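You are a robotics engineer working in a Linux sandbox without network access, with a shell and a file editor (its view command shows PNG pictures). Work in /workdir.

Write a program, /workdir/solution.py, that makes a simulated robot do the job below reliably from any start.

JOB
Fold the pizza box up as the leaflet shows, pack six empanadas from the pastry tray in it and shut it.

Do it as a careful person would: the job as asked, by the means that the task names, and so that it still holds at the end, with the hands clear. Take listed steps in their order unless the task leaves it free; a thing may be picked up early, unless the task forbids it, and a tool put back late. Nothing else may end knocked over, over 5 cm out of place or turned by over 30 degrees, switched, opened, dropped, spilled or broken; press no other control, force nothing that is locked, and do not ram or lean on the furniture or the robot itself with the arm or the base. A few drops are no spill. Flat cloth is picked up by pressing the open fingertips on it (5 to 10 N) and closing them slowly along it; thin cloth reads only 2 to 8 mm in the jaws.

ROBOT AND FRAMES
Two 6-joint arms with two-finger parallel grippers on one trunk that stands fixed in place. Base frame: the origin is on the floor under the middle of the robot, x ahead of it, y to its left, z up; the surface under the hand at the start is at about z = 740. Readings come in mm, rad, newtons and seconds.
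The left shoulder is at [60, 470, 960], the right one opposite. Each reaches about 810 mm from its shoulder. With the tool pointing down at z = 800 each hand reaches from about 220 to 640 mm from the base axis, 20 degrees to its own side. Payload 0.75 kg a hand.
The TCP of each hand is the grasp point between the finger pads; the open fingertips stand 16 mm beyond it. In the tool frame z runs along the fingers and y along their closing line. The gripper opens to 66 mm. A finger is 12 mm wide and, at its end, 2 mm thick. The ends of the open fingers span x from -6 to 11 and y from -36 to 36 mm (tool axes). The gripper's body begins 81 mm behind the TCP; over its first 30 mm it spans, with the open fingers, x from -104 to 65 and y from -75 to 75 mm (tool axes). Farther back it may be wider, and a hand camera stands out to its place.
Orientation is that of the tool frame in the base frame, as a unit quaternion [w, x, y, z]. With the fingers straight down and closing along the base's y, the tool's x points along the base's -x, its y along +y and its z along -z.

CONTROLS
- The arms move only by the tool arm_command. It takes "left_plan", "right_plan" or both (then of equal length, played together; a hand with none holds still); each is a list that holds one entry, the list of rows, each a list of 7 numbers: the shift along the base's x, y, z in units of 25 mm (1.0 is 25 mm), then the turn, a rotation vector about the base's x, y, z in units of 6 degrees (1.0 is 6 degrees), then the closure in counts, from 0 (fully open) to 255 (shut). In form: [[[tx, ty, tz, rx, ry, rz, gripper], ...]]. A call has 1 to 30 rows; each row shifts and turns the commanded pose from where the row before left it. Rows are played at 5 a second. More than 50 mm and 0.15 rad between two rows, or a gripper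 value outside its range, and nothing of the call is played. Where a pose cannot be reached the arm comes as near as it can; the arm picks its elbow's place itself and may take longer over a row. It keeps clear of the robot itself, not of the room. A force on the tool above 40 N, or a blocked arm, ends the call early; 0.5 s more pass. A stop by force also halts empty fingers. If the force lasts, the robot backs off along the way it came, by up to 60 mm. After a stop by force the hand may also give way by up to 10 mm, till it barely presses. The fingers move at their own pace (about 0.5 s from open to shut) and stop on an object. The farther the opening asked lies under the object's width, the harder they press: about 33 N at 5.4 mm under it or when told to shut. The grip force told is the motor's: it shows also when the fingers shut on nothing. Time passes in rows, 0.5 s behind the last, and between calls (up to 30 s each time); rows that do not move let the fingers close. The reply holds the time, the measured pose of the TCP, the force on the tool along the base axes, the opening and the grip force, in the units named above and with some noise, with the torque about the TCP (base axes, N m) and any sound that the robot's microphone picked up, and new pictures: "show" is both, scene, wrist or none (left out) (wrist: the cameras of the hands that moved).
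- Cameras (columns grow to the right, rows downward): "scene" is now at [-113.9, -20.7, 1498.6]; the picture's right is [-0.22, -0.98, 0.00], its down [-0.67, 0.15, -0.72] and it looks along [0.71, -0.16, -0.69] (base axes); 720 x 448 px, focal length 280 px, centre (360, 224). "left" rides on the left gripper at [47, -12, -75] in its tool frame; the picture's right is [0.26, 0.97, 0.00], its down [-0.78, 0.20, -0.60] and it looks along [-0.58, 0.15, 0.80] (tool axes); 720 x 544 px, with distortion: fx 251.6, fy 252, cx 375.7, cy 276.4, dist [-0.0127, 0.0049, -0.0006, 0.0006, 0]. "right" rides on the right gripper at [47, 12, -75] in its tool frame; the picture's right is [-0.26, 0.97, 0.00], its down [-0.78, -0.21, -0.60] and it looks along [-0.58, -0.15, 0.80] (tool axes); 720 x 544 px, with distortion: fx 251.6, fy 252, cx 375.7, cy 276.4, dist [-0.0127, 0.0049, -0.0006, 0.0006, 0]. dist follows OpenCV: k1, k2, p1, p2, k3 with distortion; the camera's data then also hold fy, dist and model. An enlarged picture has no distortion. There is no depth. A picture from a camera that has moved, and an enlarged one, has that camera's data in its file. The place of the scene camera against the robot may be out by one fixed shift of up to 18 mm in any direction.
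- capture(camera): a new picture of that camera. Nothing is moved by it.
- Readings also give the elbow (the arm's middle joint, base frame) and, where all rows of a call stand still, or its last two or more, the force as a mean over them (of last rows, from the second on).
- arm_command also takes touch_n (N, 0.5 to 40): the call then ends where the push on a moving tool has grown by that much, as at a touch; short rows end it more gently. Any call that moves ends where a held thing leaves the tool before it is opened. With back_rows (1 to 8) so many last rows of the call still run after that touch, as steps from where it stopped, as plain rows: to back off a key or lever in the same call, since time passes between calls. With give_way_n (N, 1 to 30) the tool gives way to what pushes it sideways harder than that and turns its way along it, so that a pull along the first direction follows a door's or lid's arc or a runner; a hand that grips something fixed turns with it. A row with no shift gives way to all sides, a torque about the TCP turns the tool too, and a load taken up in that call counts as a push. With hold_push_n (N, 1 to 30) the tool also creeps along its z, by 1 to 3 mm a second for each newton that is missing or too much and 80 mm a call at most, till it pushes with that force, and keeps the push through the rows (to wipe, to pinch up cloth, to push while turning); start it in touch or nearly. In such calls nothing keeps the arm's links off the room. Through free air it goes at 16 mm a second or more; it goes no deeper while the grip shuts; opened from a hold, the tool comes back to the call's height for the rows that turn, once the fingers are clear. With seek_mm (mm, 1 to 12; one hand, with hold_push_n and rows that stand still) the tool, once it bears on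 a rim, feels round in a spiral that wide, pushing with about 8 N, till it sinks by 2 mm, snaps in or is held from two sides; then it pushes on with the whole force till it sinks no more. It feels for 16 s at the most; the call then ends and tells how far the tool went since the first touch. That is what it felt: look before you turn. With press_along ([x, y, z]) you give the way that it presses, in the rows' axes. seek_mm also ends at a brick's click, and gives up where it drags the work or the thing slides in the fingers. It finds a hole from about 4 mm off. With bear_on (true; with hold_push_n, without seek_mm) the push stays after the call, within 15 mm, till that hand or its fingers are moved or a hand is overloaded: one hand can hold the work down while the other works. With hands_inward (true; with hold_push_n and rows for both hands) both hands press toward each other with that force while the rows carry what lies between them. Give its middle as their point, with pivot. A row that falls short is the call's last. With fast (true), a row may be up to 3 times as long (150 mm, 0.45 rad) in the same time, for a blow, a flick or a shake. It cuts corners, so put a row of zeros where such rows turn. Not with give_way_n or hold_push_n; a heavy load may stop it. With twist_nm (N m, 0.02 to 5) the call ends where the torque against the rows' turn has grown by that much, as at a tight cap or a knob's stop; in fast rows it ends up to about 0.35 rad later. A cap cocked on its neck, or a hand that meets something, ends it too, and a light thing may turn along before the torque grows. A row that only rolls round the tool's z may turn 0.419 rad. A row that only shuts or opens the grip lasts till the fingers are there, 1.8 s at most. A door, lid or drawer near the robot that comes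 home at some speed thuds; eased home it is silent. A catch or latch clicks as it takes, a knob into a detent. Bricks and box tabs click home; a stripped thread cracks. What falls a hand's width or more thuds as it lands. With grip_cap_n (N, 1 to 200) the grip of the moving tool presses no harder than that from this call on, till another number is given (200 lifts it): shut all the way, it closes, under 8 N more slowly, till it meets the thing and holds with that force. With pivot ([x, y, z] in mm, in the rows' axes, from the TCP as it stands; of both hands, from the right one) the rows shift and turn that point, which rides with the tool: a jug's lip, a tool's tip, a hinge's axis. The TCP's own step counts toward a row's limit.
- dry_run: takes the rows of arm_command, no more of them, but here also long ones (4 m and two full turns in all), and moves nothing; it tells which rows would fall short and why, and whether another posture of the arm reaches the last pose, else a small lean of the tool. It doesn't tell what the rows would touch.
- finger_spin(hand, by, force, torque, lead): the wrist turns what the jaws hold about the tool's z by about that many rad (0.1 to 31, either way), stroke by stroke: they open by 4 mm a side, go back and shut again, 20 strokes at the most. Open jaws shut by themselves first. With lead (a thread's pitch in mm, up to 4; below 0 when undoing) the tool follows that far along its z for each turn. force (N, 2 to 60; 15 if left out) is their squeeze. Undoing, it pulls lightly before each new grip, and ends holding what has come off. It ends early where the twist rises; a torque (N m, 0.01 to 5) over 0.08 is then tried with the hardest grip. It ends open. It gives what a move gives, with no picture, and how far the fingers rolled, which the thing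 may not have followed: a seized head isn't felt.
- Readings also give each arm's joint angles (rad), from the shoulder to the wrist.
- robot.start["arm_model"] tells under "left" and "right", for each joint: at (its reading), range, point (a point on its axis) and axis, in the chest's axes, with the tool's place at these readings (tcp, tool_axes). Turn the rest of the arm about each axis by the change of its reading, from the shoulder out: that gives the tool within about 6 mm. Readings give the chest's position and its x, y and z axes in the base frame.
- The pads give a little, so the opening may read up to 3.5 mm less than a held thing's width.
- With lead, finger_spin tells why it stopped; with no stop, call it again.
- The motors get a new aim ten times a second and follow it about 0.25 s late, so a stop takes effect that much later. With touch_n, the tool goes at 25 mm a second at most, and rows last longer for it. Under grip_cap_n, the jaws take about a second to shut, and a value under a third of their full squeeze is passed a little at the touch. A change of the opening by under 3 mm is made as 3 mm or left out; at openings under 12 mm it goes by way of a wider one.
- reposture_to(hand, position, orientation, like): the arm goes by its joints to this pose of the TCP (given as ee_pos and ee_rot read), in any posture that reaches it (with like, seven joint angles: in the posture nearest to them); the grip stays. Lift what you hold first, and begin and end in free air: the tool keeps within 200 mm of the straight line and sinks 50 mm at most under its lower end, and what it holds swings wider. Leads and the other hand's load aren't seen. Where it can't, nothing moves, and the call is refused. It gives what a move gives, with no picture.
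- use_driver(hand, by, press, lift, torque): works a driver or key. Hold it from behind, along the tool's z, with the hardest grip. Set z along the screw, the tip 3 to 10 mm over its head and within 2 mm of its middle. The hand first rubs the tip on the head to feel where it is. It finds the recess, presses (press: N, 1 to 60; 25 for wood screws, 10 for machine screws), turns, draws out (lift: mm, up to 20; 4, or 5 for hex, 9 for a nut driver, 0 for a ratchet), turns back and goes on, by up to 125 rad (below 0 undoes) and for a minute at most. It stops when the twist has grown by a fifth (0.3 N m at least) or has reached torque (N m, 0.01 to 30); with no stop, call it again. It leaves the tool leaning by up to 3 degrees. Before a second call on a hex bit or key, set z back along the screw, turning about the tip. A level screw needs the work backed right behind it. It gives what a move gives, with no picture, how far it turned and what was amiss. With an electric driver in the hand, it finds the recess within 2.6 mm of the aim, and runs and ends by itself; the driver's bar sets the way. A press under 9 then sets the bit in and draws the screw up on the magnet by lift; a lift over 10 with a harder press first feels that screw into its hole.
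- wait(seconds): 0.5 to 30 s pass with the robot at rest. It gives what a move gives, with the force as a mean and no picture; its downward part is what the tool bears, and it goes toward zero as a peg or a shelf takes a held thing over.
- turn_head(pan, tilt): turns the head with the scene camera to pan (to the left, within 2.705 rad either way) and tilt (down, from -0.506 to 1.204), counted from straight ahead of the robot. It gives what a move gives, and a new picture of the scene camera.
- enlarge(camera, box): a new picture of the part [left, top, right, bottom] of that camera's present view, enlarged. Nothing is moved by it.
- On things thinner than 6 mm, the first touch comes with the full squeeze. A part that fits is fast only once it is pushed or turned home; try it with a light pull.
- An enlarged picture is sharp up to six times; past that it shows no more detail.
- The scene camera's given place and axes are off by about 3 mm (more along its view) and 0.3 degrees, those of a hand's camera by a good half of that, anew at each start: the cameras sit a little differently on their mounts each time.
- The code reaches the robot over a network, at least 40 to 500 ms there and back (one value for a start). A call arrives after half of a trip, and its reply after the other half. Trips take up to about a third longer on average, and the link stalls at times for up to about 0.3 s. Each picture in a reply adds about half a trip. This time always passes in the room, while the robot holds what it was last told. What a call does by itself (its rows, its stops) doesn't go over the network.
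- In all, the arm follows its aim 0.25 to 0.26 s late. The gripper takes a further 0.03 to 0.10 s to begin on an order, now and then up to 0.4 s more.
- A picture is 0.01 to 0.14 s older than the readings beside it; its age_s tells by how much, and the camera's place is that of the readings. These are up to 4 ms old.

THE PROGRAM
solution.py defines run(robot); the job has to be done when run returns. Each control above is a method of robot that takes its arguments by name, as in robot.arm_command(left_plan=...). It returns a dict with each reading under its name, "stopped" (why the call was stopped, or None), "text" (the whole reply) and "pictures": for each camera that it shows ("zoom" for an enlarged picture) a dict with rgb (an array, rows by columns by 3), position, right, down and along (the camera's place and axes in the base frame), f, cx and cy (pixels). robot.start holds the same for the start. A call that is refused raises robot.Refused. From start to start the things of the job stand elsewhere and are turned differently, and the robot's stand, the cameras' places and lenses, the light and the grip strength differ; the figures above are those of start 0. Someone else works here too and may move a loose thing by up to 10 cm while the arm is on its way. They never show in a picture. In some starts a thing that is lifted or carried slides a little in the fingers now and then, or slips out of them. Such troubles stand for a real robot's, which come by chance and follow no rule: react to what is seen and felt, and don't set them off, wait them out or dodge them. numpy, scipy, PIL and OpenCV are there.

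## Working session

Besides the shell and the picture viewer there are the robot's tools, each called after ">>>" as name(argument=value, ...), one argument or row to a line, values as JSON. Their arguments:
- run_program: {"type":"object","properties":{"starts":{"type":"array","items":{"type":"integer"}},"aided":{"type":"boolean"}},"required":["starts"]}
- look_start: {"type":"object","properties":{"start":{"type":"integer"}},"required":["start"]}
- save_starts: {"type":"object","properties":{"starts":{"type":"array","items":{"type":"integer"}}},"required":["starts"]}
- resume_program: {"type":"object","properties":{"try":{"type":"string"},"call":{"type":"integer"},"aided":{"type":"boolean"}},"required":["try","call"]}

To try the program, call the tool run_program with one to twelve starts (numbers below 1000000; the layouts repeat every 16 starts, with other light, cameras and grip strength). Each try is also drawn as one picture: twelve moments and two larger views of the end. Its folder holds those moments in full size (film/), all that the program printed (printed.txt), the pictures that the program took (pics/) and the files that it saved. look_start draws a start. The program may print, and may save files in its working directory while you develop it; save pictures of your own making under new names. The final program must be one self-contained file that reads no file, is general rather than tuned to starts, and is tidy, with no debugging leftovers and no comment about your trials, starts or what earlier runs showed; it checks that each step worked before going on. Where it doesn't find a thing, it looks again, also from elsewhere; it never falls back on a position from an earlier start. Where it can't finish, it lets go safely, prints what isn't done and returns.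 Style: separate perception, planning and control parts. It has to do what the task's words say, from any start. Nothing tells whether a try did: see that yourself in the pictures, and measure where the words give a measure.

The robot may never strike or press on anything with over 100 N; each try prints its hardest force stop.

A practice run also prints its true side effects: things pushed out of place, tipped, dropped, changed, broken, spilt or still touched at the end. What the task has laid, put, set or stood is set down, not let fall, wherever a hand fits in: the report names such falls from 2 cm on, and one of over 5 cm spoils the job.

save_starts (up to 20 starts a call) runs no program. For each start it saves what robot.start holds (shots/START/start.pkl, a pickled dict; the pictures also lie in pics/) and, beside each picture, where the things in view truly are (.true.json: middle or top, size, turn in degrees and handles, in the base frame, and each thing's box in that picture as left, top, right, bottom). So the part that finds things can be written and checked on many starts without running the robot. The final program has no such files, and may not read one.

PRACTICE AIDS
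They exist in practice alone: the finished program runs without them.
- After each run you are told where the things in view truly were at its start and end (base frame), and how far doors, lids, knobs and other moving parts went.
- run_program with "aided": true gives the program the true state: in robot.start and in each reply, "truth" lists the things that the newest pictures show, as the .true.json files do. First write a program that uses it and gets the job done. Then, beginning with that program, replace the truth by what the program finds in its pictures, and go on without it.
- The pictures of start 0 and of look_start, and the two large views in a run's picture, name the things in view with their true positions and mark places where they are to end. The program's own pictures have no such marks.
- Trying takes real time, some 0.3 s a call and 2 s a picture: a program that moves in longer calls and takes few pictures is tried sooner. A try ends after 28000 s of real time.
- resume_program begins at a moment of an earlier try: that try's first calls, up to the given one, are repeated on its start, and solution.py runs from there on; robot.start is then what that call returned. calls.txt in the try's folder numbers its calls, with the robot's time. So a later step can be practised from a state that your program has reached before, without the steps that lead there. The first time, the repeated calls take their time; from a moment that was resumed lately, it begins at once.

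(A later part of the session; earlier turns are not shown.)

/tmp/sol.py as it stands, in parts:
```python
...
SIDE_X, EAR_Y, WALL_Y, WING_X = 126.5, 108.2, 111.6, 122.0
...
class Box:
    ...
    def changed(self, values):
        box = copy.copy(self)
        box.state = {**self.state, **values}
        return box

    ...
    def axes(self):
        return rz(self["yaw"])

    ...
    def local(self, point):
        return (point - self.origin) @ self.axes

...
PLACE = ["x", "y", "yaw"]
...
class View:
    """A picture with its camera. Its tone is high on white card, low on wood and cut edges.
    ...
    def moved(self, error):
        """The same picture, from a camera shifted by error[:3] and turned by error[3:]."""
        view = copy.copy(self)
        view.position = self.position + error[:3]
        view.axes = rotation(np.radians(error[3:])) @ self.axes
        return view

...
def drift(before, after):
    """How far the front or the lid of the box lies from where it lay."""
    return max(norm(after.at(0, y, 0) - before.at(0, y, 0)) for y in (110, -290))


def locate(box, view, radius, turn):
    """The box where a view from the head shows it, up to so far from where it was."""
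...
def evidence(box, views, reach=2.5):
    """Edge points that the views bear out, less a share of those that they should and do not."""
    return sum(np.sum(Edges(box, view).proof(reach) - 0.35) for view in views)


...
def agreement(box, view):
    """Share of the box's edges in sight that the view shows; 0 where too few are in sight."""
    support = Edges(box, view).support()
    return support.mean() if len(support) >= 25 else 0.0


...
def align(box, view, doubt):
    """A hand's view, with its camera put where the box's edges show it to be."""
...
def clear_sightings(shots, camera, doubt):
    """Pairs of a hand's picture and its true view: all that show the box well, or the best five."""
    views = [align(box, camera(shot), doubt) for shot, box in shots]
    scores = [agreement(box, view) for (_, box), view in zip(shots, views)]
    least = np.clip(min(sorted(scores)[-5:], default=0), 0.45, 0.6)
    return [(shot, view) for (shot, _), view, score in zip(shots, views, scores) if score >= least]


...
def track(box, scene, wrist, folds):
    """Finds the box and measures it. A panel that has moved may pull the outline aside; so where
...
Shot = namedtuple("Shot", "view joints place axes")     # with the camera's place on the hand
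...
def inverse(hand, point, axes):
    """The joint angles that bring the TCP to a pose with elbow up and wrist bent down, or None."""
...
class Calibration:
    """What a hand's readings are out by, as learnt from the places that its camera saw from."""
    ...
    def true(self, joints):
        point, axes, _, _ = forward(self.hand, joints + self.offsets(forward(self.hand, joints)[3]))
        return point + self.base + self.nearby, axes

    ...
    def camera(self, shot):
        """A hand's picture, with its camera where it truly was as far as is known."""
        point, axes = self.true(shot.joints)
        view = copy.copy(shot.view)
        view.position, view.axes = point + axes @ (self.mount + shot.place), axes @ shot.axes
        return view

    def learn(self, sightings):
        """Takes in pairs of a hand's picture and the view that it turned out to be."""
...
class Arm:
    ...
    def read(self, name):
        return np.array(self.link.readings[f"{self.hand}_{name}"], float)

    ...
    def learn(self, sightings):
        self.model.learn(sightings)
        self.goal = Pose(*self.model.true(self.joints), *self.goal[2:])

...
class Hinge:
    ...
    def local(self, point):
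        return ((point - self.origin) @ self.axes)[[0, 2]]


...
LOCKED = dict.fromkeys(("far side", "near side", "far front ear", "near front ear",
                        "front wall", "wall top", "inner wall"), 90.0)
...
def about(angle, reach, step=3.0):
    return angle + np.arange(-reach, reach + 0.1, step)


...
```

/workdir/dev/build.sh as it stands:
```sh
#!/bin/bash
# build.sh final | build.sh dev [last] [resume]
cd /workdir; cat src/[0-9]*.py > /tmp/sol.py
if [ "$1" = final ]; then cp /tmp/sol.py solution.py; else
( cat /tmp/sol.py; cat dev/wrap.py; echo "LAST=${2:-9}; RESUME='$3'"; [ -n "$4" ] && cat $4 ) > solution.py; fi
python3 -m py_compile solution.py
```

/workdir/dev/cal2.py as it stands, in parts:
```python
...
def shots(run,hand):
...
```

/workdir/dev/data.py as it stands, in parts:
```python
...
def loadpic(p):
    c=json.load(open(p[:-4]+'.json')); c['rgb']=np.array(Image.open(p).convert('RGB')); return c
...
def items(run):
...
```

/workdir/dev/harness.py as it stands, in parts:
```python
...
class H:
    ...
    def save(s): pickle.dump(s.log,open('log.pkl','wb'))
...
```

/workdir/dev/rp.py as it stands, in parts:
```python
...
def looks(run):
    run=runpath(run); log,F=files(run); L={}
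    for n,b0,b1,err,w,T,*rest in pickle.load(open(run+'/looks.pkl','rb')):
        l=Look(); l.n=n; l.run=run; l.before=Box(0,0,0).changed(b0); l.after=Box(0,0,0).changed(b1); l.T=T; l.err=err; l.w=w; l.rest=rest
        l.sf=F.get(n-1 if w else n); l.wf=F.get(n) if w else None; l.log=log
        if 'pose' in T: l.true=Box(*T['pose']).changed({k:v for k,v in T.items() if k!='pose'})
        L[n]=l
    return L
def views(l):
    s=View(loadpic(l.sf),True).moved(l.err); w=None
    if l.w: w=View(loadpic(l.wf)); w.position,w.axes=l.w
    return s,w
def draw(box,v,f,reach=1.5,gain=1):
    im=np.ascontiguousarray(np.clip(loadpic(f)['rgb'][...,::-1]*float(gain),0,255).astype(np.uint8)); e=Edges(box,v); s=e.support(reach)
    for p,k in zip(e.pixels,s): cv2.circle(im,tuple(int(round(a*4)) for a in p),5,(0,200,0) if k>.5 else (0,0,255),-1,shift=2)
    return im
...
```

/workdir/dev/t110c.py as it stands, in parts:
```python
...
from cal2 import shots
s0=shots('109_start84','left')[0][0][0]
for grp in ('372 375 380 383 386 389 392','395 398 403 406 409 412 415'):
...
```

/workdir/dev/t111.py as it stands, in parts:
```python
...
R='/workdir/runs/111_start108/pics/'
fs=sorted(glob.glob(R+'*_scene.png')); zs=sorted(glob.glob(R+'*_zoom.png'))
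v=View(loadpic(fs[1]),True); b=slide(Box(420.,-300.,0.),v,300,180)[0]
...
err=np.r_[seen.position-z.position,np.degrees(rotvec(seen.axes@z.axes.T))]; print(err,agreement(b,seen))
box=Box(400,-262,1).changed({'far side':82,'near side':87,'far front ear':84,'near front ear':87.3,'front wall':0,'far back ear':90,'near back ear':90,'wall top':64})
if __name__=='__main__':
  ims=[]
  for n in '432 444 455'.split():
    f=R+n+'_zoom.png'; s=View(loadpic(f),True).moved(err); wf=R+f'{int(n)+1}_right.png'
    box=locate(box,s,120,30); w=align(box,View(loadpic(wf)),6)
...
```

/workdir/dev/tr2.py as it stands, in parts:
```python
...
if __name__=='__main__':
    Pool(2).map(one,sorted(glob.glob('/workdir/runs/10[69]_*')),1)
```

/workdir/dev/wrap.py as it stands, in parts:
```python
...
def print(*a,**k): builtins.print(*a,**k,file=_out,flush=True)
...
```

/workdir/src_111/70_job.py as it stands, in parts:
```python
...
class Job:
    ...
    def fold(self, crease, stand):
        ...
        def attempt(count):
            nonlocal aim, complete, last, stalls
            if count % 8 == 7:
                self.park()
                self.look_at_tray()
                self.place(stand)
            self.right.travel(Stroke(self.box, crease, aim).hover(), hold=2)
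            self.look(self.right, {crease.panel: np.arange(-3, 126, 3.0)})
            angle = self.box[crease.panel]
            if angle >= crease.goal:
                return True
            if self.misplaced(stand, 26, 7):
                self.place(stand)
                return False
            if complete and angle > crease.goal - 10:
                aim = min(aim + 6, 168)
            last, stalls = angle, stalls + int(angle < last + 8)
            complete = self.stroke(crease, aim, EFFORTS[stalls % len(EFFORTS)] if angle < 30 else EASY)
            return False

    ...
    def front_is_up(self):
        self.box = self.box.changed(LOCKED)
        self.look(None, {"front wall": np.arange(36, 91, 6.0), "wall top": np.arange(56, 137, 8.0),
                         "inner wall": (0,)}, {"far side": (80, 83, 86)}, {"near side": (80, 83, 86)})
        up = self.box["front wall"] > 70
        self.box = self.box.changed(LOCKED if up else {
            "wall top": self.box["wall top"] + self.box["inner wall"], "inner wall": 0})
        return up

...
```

View /workdir/v/s.png

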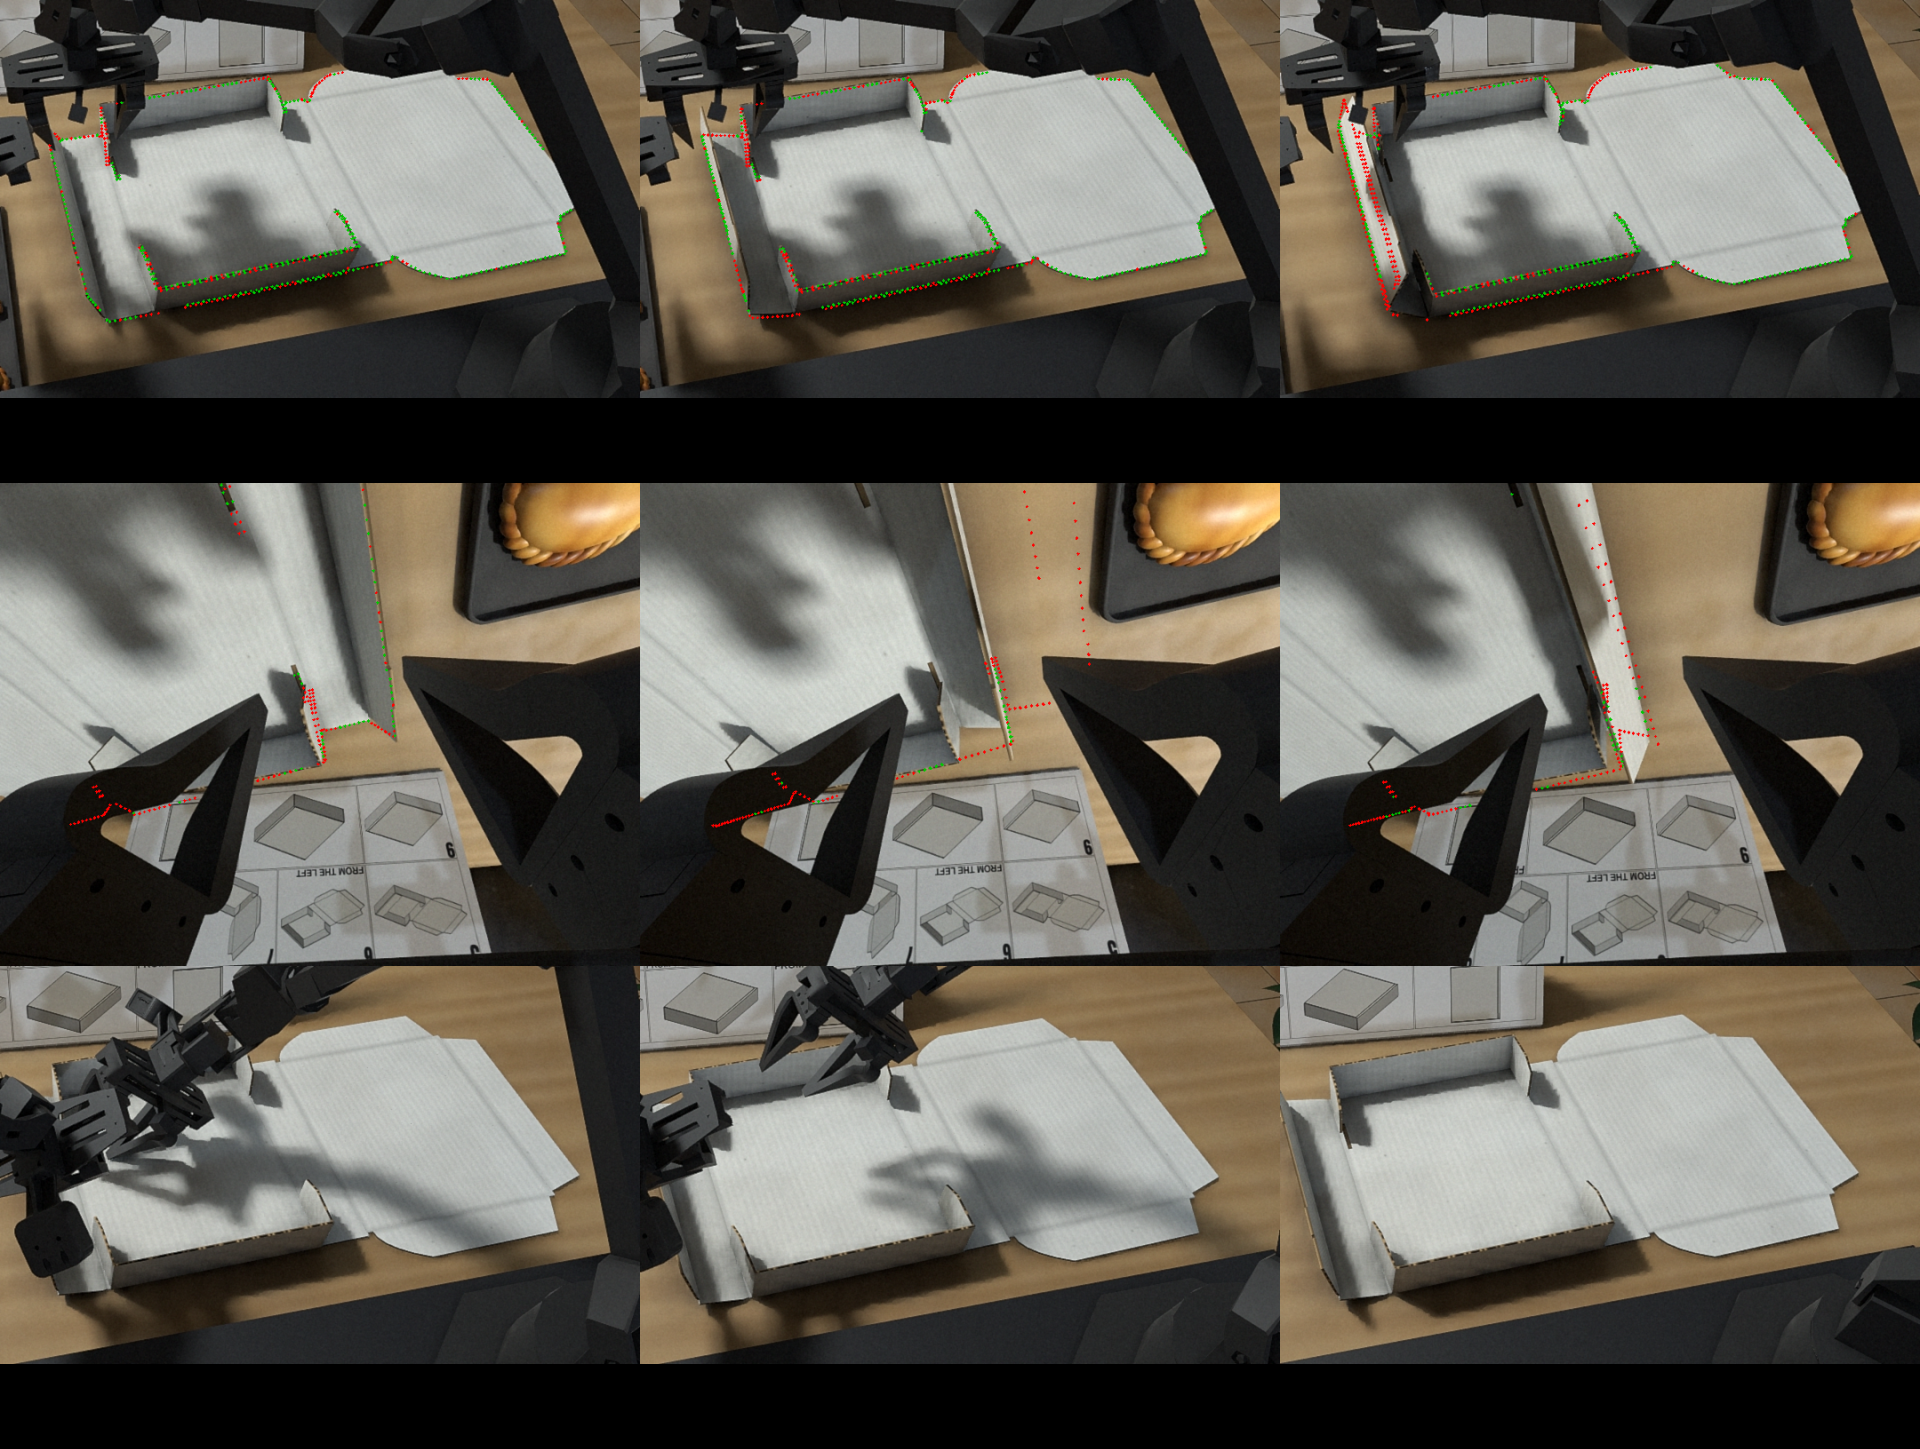

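```bash
cd /workdir/dev && cat > t111b.py <<'E'
from t111 import *
from cal2 import shots
s0=shots('109_start84','right')[0][0][0]
def shot(f):
    v=View(loadpic(f)); ax=v.axes@s0.axes.T; U,_,Vt=np.linalg.svd(ax); ax=U@Vt
    return Shot(v,inverse('right',v.position-ax@s0.place,ax),s0.place,s0.axes)
rs=sorted(glob.glob(R+'*_right.png'))[1:8]
m=Calibration('right'); S=[(shot(f),b) for f in rs]
for d in (6,3,1.5):
    X=clear_sightings(S,m.camera,d); m.samples=[]; m.learn(X)
print(len(X))
ims=[]
for n in '432 444 455 459'.split():
    f=R+n+'_zoom.png'; s=View(loadpic(f),True).moved(err); wf=R+f'{int(n)+1}_right.png'; sh=shot(wf)
    box=locate(box,s,120,30); w0=m.camera(sh); w=align(box,w0,1); p,ax=m.true(sh.joints)
    print(n,'tips Y',[round(box.local(p+ax@[0,k*33,16])[1]-WALL_Y,1) for k in (1,-1)],'align moved',w.position-w0.position)
    A=np.arange(-3,126,3.)
    if int(n)>450:
      print(' angle',A.astype(int).tolist());print(' scene',[int(evidence(box.changed({'front wall':a}),[s])) for a in A]); print(' wrist',[int(evidence(box.changed({'front wall':a}),[w])) for a in A]); print(' wris0',[int(evidence(box.changed({'front wall':a}),[w0])) for a in A])
    b2,w=track(box,s,w0,[{'front wall':np.arange(-3,126,3.)}]); print(n,np.array([b2[k] for k in PLACE+['front wall']]),round(agreement(b2,s),2),round(agreement(b2,w),2), round(drift(box,b2),1)); box=b2
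    if int(n)>450: ims+=[draw(b2,s,f),draw(b2,w,wf)]
ims+=[cv2.imread(R+'470_left.png'),cv2.imread(R+'469_zoom.png')]
save(ims,2,860)
E
python3 t111b.py
```

```text
[ 0.2  0.   2.  -0.1  0.1  0. ] 0.835483
7
432 tips Y [np.float64(68.5), np.float64(2.5)] align moved [-4.6  3.7  1.8]
432 [ 415.7 -246.2    2.1    4.5] 0.65 0.39 0.2
444 tips Y [np.float64(69.9), np.float64(3.9)] align moved [-2.9  1.4  0.1]
444 [ 414.1 -246.4    2.2   17.3] 0.62 0.34 0.3
455 tips Y [np.float64(62.2), np.float64(-3.8)] align moved [-1.1 -1.  -1.3]
 angle [-3, 0, 3, 6, 9, 12, 15, 18, 21, 24, 27, 30, 33, 36, 39, 42, 45, 48, 51, 54, 57, 60, 63, 66, 69, 72, 75, 78, 81, 84, 87, 90, 93, 96, 99, 102, 105, 108, 111, 114, 117, 120, 123]
 scene [130, 130, 131, 131, 138, 143, 133, 116, 131, 132, 105, 72, 130, 176, 166, 152, 104, 105, 117, 121, 116, 116, 113, 107, 110, 119, 136, 149, 146, 147, 148, 147, 147, 147, 144, 146, 144, 143, 141, 144, 148, 153, 151]
 wrist [-6, -7, -8, -11, -11, -12, -12, -10, -1, 1, -13, -9, -9, -24, 15, 6, -20, -31, -24, -23, -28, -30, -31, -30, -28, -23, 0, -1, -4, -4, -5, -5, -4, 1, 1, 7, 8, 5, 4, 6, 8, 8, 10]
 wris0 [-27, -28, -29, -30, -30, -30, -31, -29, -19, -22, -21, -28, -29, -34, -7, -15, -45, -40, -36, -37, -41, -41, -40, -41, -36, -30, -6, -8, -10, -10, -11, -7, -6, -2, -5, -10, -9, -10, -9, -10, -12, -10, -10]
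455 [ 413.1 -254.3    2.    35.7] 0.54 0.35 0.1
459 tips Y [np.float64(24.5), np.float64(-41.5)] align moved [-3.4  0.5  0.7]
 angle [-3, 0, 3, 6, 9, 12, 15, 18, 21, 24, 27, 30, 33, 36, 39, 42, 45, 48, 51, 54, 57, 60, 63, 66, 69, 72, 75, 78, 81, 84, 87, 90, 93, 96, 99, 102, 105, 108, 111, 114, 117, 120, 123]
 scene [139, 139, 138, 137, 144, 150, 137, 123, 138, 144, 115, 80, 139, 193, 183, 154, 111, 116, 129, 127, 125, 125, 123, 117, 118, 124, 136, 151, 150, 154, 152, 151, 151, 150, 149, 150, 146, 147, 145, 147, 149, 155, 152]
 wrist [2, 1, 1, 1, 0, 0, 0, -1, -2, -2, 0, 8, 11, 18, 4, 14, 3, -14, -24, -14, 9, 12, 2, -1, -8, -10, -13, -14, -11, 0, 2, 2, 6, 8, 8, 10, 10, 10, 10, 10, 10, 10, 10]
 wris0 [-16, -16, -16, -16, -17, -18, -18, -20, -21, -22, -22, -15, -10, -1, -16, -15, -13, -31, -32, -38, -8, 0, -10, -16, -22, -24, -24, -25, -20, -14, -10, -7, -5, -3, -4, -8, -8, -8, -8, -8, -8, -8, -8]
459 [ 413.2 -254.1    2.    35.9] 0.52 0.65 0.1
```

View /workdir/v/s.png

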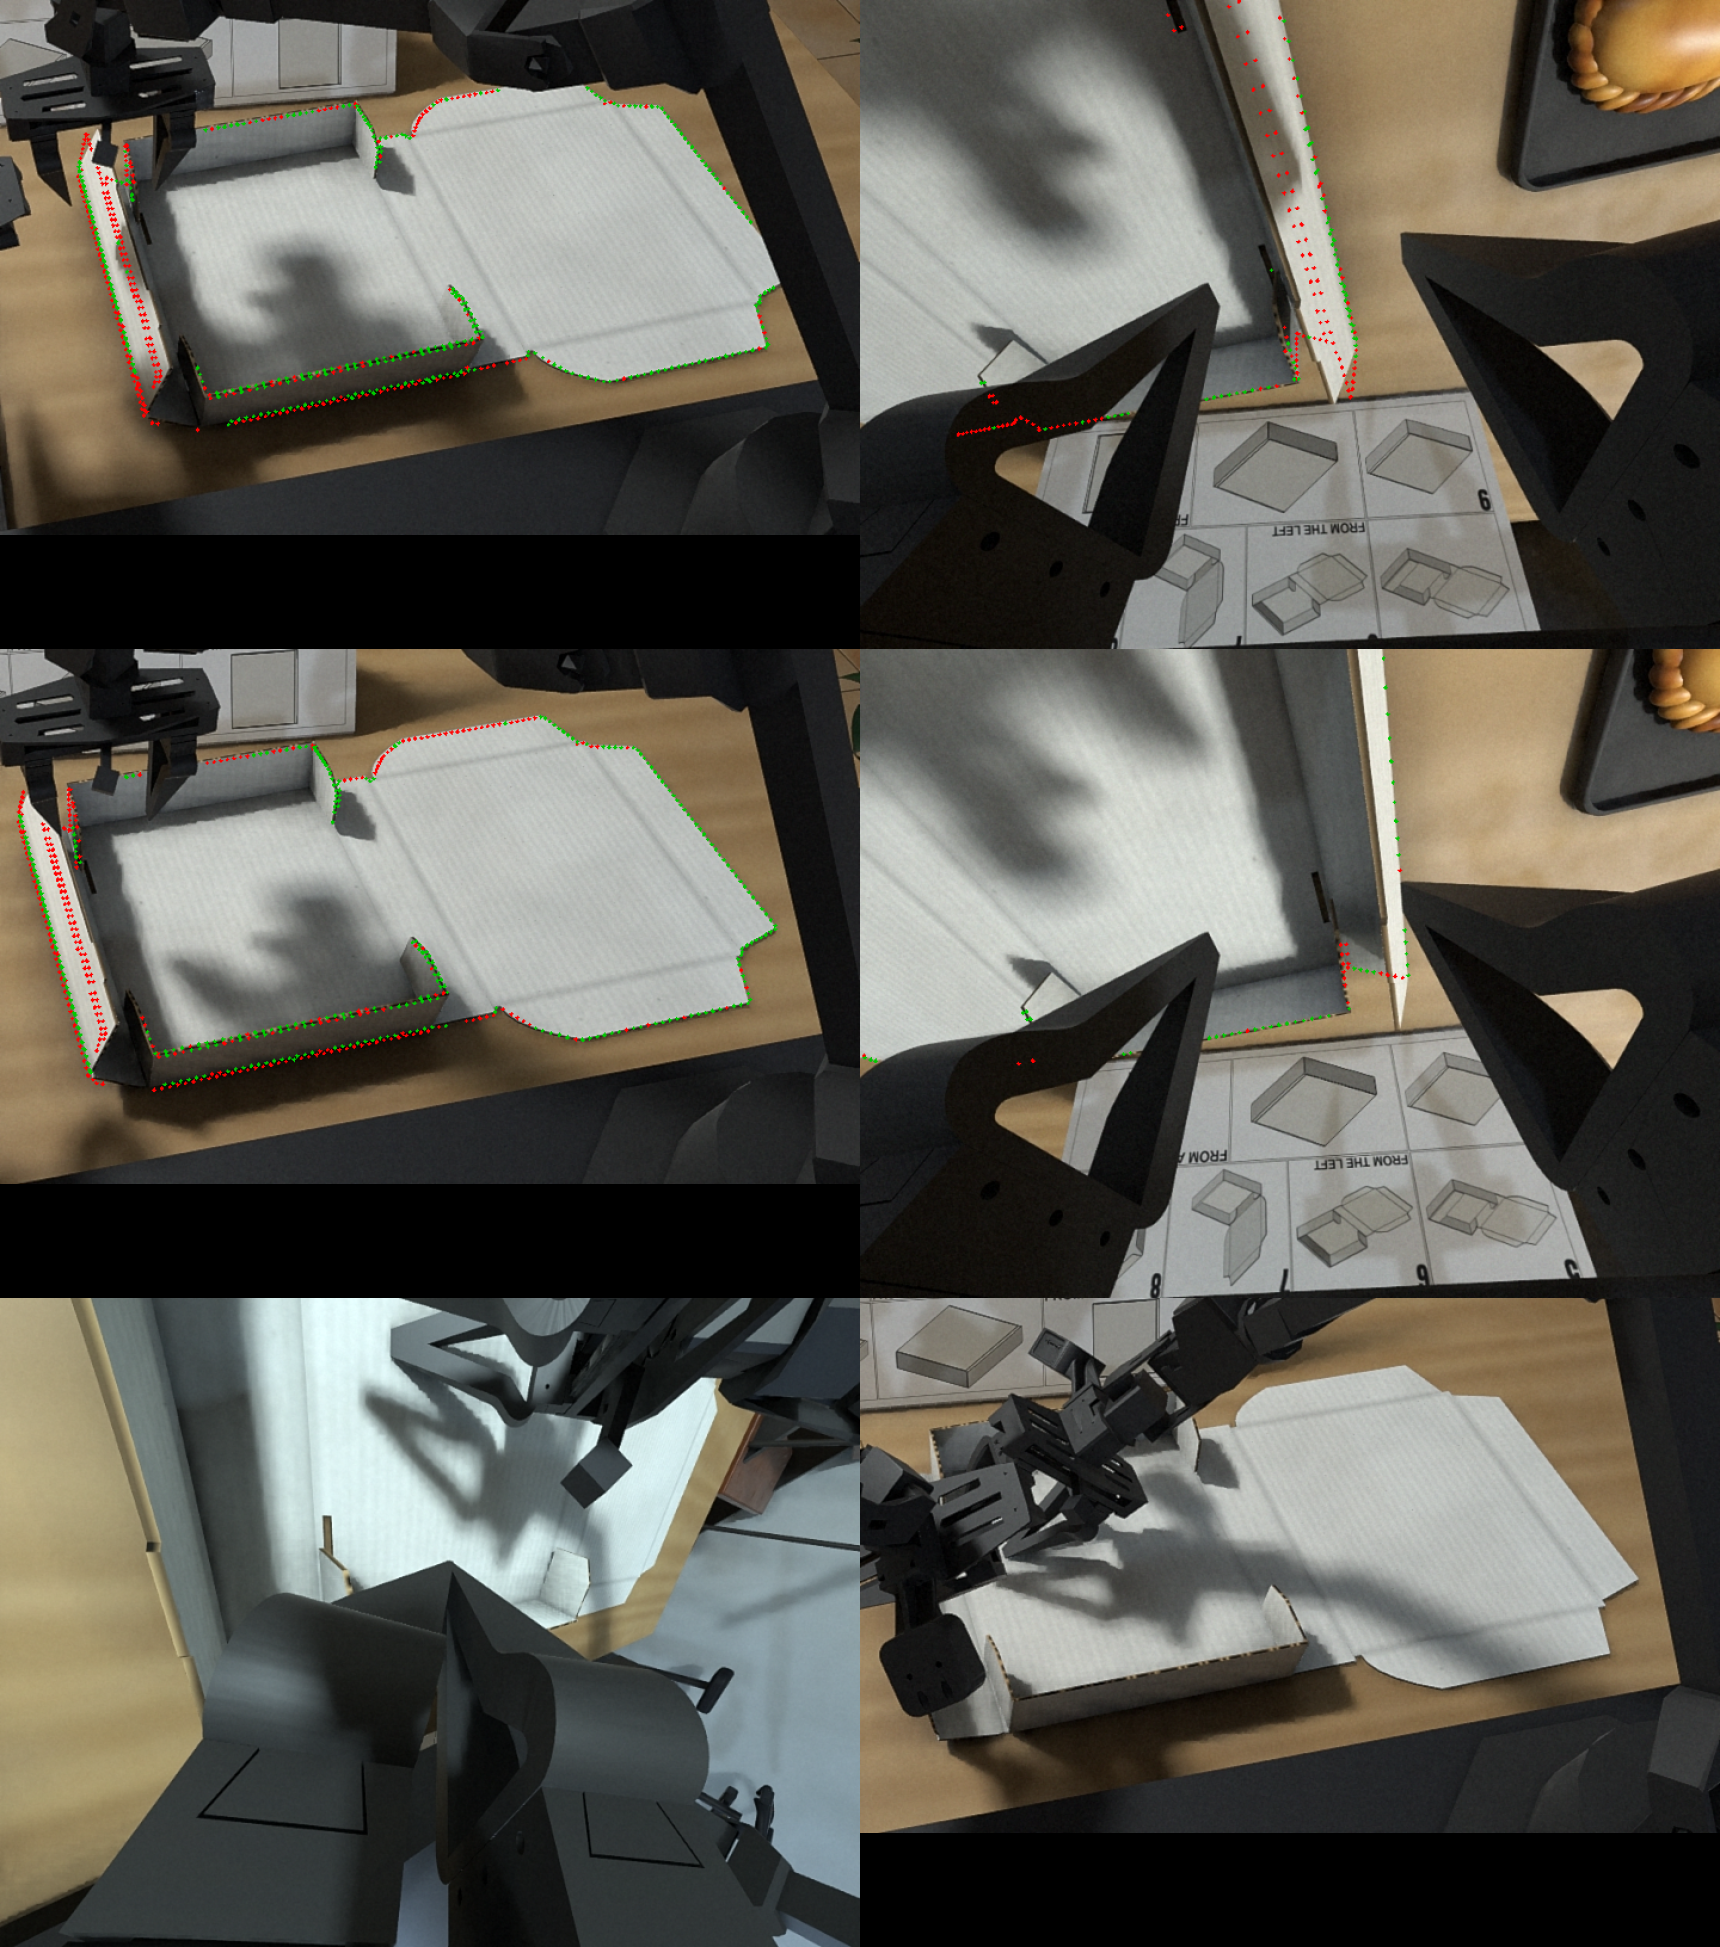

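```bash
cd /workdir/dev && python3 - <<'E'
from rp import *
import collections
C=collections.defaultdict(list)
for r in sorted(glob.glob('/workdir/runs/10[069]_*')):
    for l in looks(r).values():
        folds=l.rest[0]
        for a in folds:
            if len(a)==1:
                (k,v),=a.items()
                if len(v)==43 and k in l.T:
                    t=l.T[k]+(l.T.get('inner wall',0) if k=='wall top' else 0)
                    C[k].append((r[-11:],l.n,l.after[k],t,l.after['wall top'],l.T['wall top']+l.T['inner wall']))
for k,v in C.items():
    e=np.array([x[2]-x[3] for x in v]); print(k,len(v),'max true',max(x[3] for x in v),'rms',e.std().round(1),[(x[0],x[1],round(x[2]),round(x[3])) for x in v if abs(x[2]-x[3])>8])
v=C['front wall']; print(np.percentile([x[5]-x[4] for x in v],[0,5,25,50,75,95,100]),np.percentile([x[5] for x in v],[0,5,25,50,75,95,100]))
E
```

```text
far side 233 max true 88.3 rms 3.8 [('100_start50', 95, 29, 37), ('100_start54', 86, 28, 37), ('100_start59', 81, 52, 37), ('100_start60', 88, 56, 36), ('106_start64', 100, 28, 36), ('106_start66', 107, 29, 38), ('106_start74', 95, 29, 41), ('109_start78', 84, 60, 24), ('109_start88', 69, 26, 36), ('109_start88', 97, 28, 36)]
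near side 238 max true 88.8 rms 0.6 []
wall top 237 max true 71.7 rms 1.1 [('109_start88', 287, 16, 28)]
front wall 172 max true 52.7 rms 1.5 []
flap 112 max true 72.9 rms 3.7 [('100_start49', 571, 27, 46), ('100_start49', 580, 29, 46), ('100_start51', 607, 30, 45), ('100_start51', 616, 31, 45), ('106_start72', 836, 28, 41), ('109_start76', 511, 51, 65), ('109_start87', 692, 31, 41), ('109_start87', 701, 33, 41)]
far wing 103 max true 101.8 rms 9.3 [('100_start49', 681, 11, 52), ('100_start50', 655, 13, 59), ('100_start50', 688, 87, 100), ('100_start60', 605, 85, 96), ('100_start61', 643, 42, 50), ('106_start65', 606, 40, 52), ('109_start77', 630, 34, 25), ('109_start80', 609, 10, 72), ('109_start84', 611, 37, 52), ('109_start88', 608, 44, 53)]
near wing 109 max true 99.5 rms 1.9 []
[-20.8  -6.   -0.1   0.6   2.1   3.4  11.1] [ 58.7  62.2  64.6  65.3  67.9  72.  113.9]
```

```bash
cd /workdir/dev && cat > fu.py <<'E'
from t111 import *
from multiprocessing import Pool
cv2.setNumThreads(1)
def margin(bx,s):
    bx=locate(bx,s,120,30); e0=evidence(bx,[s])
    G=[(evidence(bx.changed({'front wall':a,'wall top':t,'inner wall':0}),[s]),a,t) for a in np.arange(0,91,5.) for t in np.arange(56,137,8.)]
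    up=max([(e0,90,180)]+[g for g in G if g[1]>70]); mid=max(g for g in G if 33<g[1]<=70); low=max(g for g in G if g[1]<33)
    return [np.round(x).astype(int).tolist() for x in (up,mid,low)]
def one(r):
    o=[]
    for l in looks(r).values():
        if l.rest[0] and 'inner wall' in l.rest[0][0]:
            s,_=views(l); M=margin(l.before,s); o.append(f"{l.T['front wall']:.0f}: {M[0][0]-M[1][0]:4d} {M[0][0]-M[2][0]:4d}")
    print(r[-11:],' | '.join(o),flush=True)
if __name__=='__main__':
    for n in '487 518 549'.split():
        s=View(loadpic(R+n+'_zoom.png'),True).moved(err); print(n,margin(box.changed(LOCKED),s))
    Pool(2).map(one,sorted(glob.glob('/workdir/runs/10[069]_*')),1)
E
time OMP_NUM_THREADS=1 OPENBLAS_NUM_THREADS=1 python3 fu.py
```

```text
[ 0.2  0.   2.  -0.1  0.1  0. ] 0.835483
487 [[121, 85, 104], [120, 70, 120], [165, 15, 56]]
518 [[128, 85, 104], [126, 70, 120], [176, 15, 56]]
549 [[125, 85, 104], [111, 70, 112], [170, 15, 56]]
100_start48 
100_start50 89:   42   44 | 90:   54   61
100_start49 90:   46   51 | 90:   60   68
100_start52 88:   36   41 | 89:   71   80
100_start51 90:   40   46 | 53:  -55   11 | 88:   40   42 | 90:   62   67
100_start53 89:   40   46 | 90:   75   86
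100_start57 87:   39   43
100_start54 89:   42   48 | 90:   82   96
100_start59 90:   43   48 | 90:   61   73
100_start60 90:   44   48 | 89:   73   86
100_start61 88:   44   51 | 90:   72   84
100_start63 89:   38   40 | 90:   79   92
106_start64 88:   45   47 | 90:   65   75
106_start65 90:   42   42 | 90:   71   84
106_start66 89:   40   44 | 90:   76   87
106_start68 90:   44   49 | 90:   81   93
106_start67 88:   38   40 | 52:  -60   17 | 88:   38   41 | 90:   75   85
106_start70 
106_start69 90:   38   47 | 90:   77   89
106_start71 54:   -9    3 | 54:   16    7 | 54:   -6    4
106_start73 87:   37   44 | 90:   62   72
106_start72 89:   30   36 | 53:  -61   12 | 87:   40   44 | 90:   76   87
106_start74 90:   40   43 | 90:   77   88
106_start75 91:   45   46 | 90:   68   77
109_start76 89:   36   43 | 90:   69   75
109_start77 90:   38   41 | 90:   70   83
109_start79 89:   39   44 | 89:   67   72
109_start78 87:   45   52 | 52:  -63   13 | 88:   28   33 | 90:   59   55
109_start80 90:   42   43 | 89:   63   69
109_start82 90:   39   42 | 53:  -59   14 | 88:   35   39 | 90:   67   72
109_start83 90:   42   50 | 52:  -62   10 | 88:   37   40 | 90:   65   60
109_start84 90:   50   56 | 90:   81   94
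109_start85 90:   36   38 | 90:   68   79
109_start86 42:  -49    2 | 89:   42   46 | 90:   74   88
109_start87 89:   41   44 | 53:  -53   13 | 88:   38   42 | 90:   63   58
109_start88 89:   43   54 | 90:   68   82
real	1m47.174s
user	3m15.660s
sys	0m0.669s
```

```bash
cd /workdir/dev && cat > fw.py <<'E'
from rp import *
from multiprocessing import Pool
cv2.setNumThreads(1)
def one(r):
    o=[]; top=None
    for l in looks(r).values():
        f=l.rest[0]
        if f and list(f[0])==['front wall'] and l.wf:
            s,w=views(l); top=top or l.before['wall top']
            b,_=track(l.before.changed({'wall top':top}),s,w,[{'front wall':np.arange(-3,72,3.)},{'wall top':about(top,9)}]); top=b['wall top']
            t=l.T['wall top']+.87*l.T['inner wall']
            o.append((l.T['front wall'],l.after['front wall']-l.T['front wall'],b['front wall']-l.T['front wall'],l.after['wall top']-t,top-t,agreement(l.after,s),agreement(b,s)))
    return np.reshape(o,(-1,7))
if __name__=='__main__':
    a=np.vstack(Pool(2).map(one,sorted(glob.glob('/workdir/runs/10[69]_*')),1)); np.set_printoptions(precision=2)
    print(len(a)); print(np.percentile(a,[0,5,50,95,100],axis=0)); print(np.percentile(a[a[:,0]>30],[0,5,50,95,100],axis=0))
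E
time OMP_NUM_THREADS=1 OPENBLAS_NUM_THREADS=1 python3 fw.py
```

```text
127
[[  0.    -5.83  -7.93  -7.92 -41.52   0.58   0.55]
 [  0.    -3.06  -3.56  -3.53  -3.16   0.62   0.63]
 [ 20.9    0.01  -1.35   0.59   2.08   0.73   0.74]
 [ 52.24   1.26   0.26   3.88   7.94   0.77   0.78]
 [ 52.7    6.69   2.86  25.99  12.35   0.79   0.81]]
[[ 35.    -4.04  -3.95  -5.1  -41.52   0.58   0.55]
 [ 36.14  -3.24  -3.64  -3.53 -33.71   0.6    0.58]
 [ 49.    -0.07  -2.99   0.81   6.68   0.68   0.7 ]
 [ 52.62   1.18  -0.02  24.4    8.14   0.73   0.75]
 [ 52.7    1.87   0.48  25.99   8.59   0.76   0.75]]
real	1m30.612s
user	2m53.443s
sys	0m0.761s
```

```bash
cd /workdir && python3 - <<'E'
import sys; sys.path.insert(0,'dev'); from ed import *
sub('j','{crease.panel: np.arange(-3, 126, 3.0)}','{crease.panel: np.arange(-3, crease.goal + 28, 3.0)}')
sub('j','{"front wall": np.arange(36, 91, 6.0), "wall top"','{"front wall": np.arange(0, 91, 5.0), "wall top"')
E
cat > dev/ends.py <<'E'
import sys,glob,json,cv2,numpy as np
key=lambda f:int(f.split('/')[-1].split('_')[0])
T=[]
for r in sorted(glob.glob(f'/workdir/runs/{sys.argv[1]}_*'),key=lambda r:int(r.split('start')[1])):
    if 'is shut' not in open(r+'/printed.txt').read(): continue
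    a=cv2.imread(sorted(glob.glob(r+'/pics/*_right.png'),key=key)[-1])[0:300,170:570]
    b=cv2.imread(sorted(glob.glob(r+'/pics/*_zoom.png'),key=key)[-1])[20:430,110:610]
    t=np.hstack([cv2.resize(a,(300,225),interpolation=cv2.INTER_AREA),cv2.resize(b,(275,225),interpolation=cv2.INTER_AREA)])
    cv2.putText(t,r.split('start')[1],(5,22),0,.8,(0,255,255),2); T.append(t)
T+=[T[0]*0]*(-len(T)%3)
cv2.imwrite('/workdir/v/ends.png',np.vstack([np.hstack(T[i:i+3]) for i in range(0,len(T),3)]))
E
python3 dev/ends.py 111
```

```text
(no output)
```

View /workdir/v/ends.png

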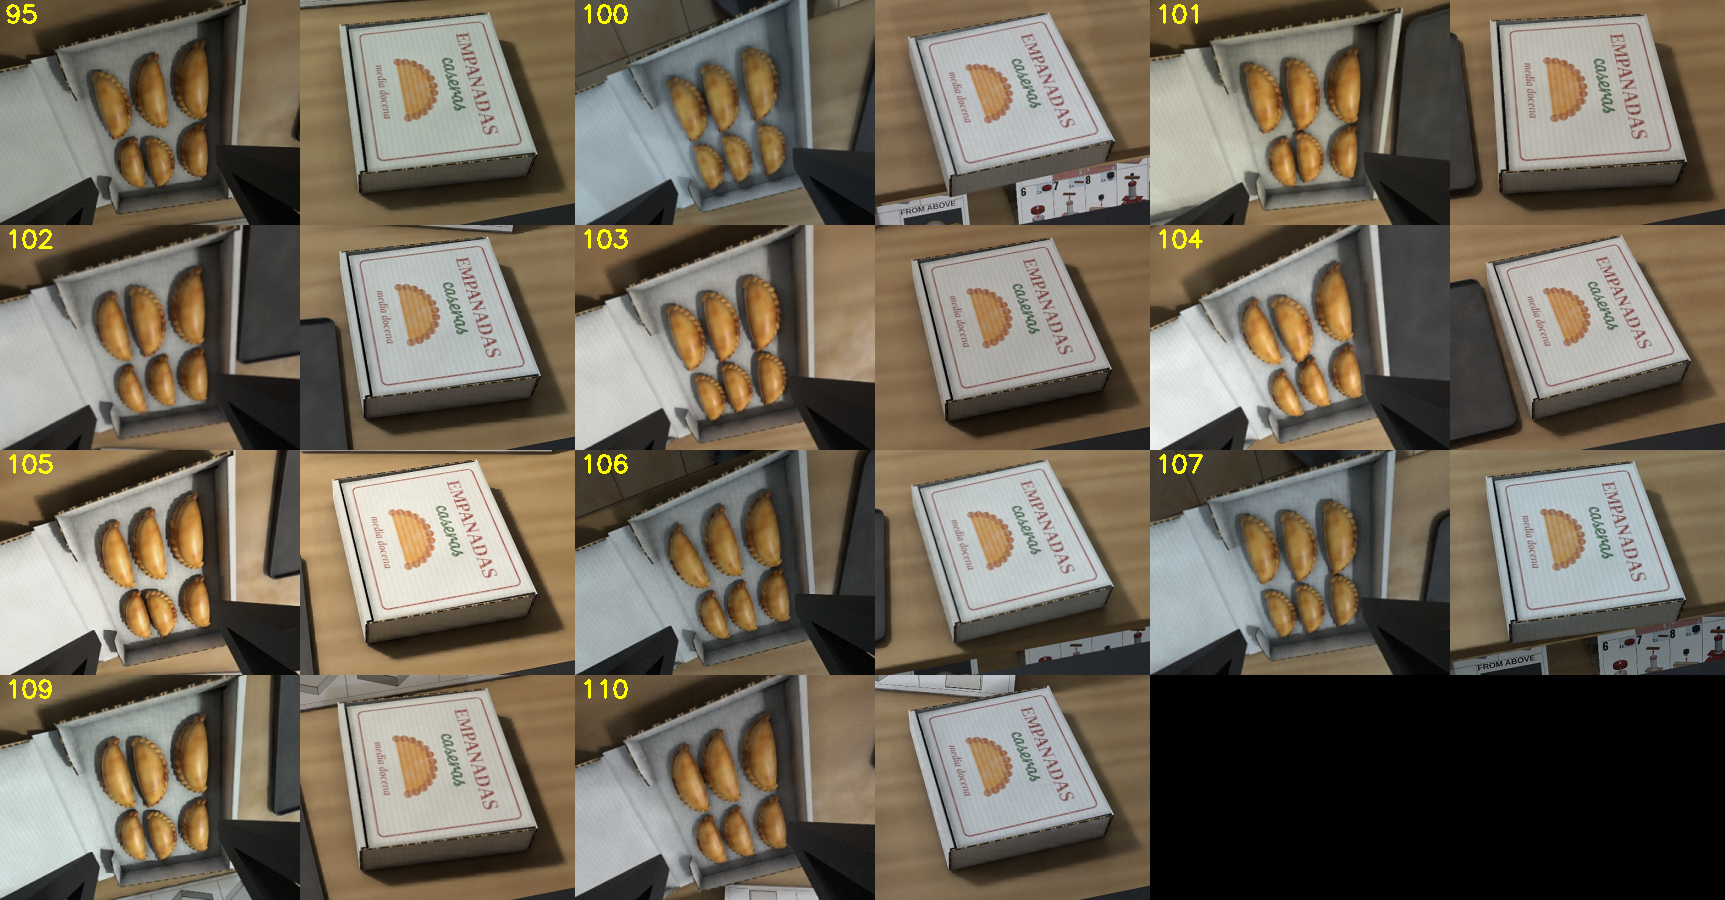

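```bash
cd /workdir && bash dev/build.sh final && md5sum solution.py && wc -l solution.py && awk 'length>105' solution.py | head && diff -r src src_111; python3 -c "import ast;ast.parse(open('/workdir/solution.py').read());print('ok')"
```

```text
9379de41a34a01448071fdc0237234bb  solution.py
2107 solution.py
diff -r src/70_job.py src_111/70_job.py
218c218
<             self.look(self.right, {crease.panel: np.arange(-3, crease.goal + 28, 3.0)})
---
>             self.look(self.right, {crease.panel: np.arange(-3, 126, 3.0)})
352c352
<         self.look(None, {"front wall": np.arange(0, 91, 5.0), "wall top": np.arange(56, 137, 8.0),
---
>         self.look(None, {"front wall": np.arange(36, 91, 6.0), "wall top": np.arange(56, 137, 8.0),
ok
```

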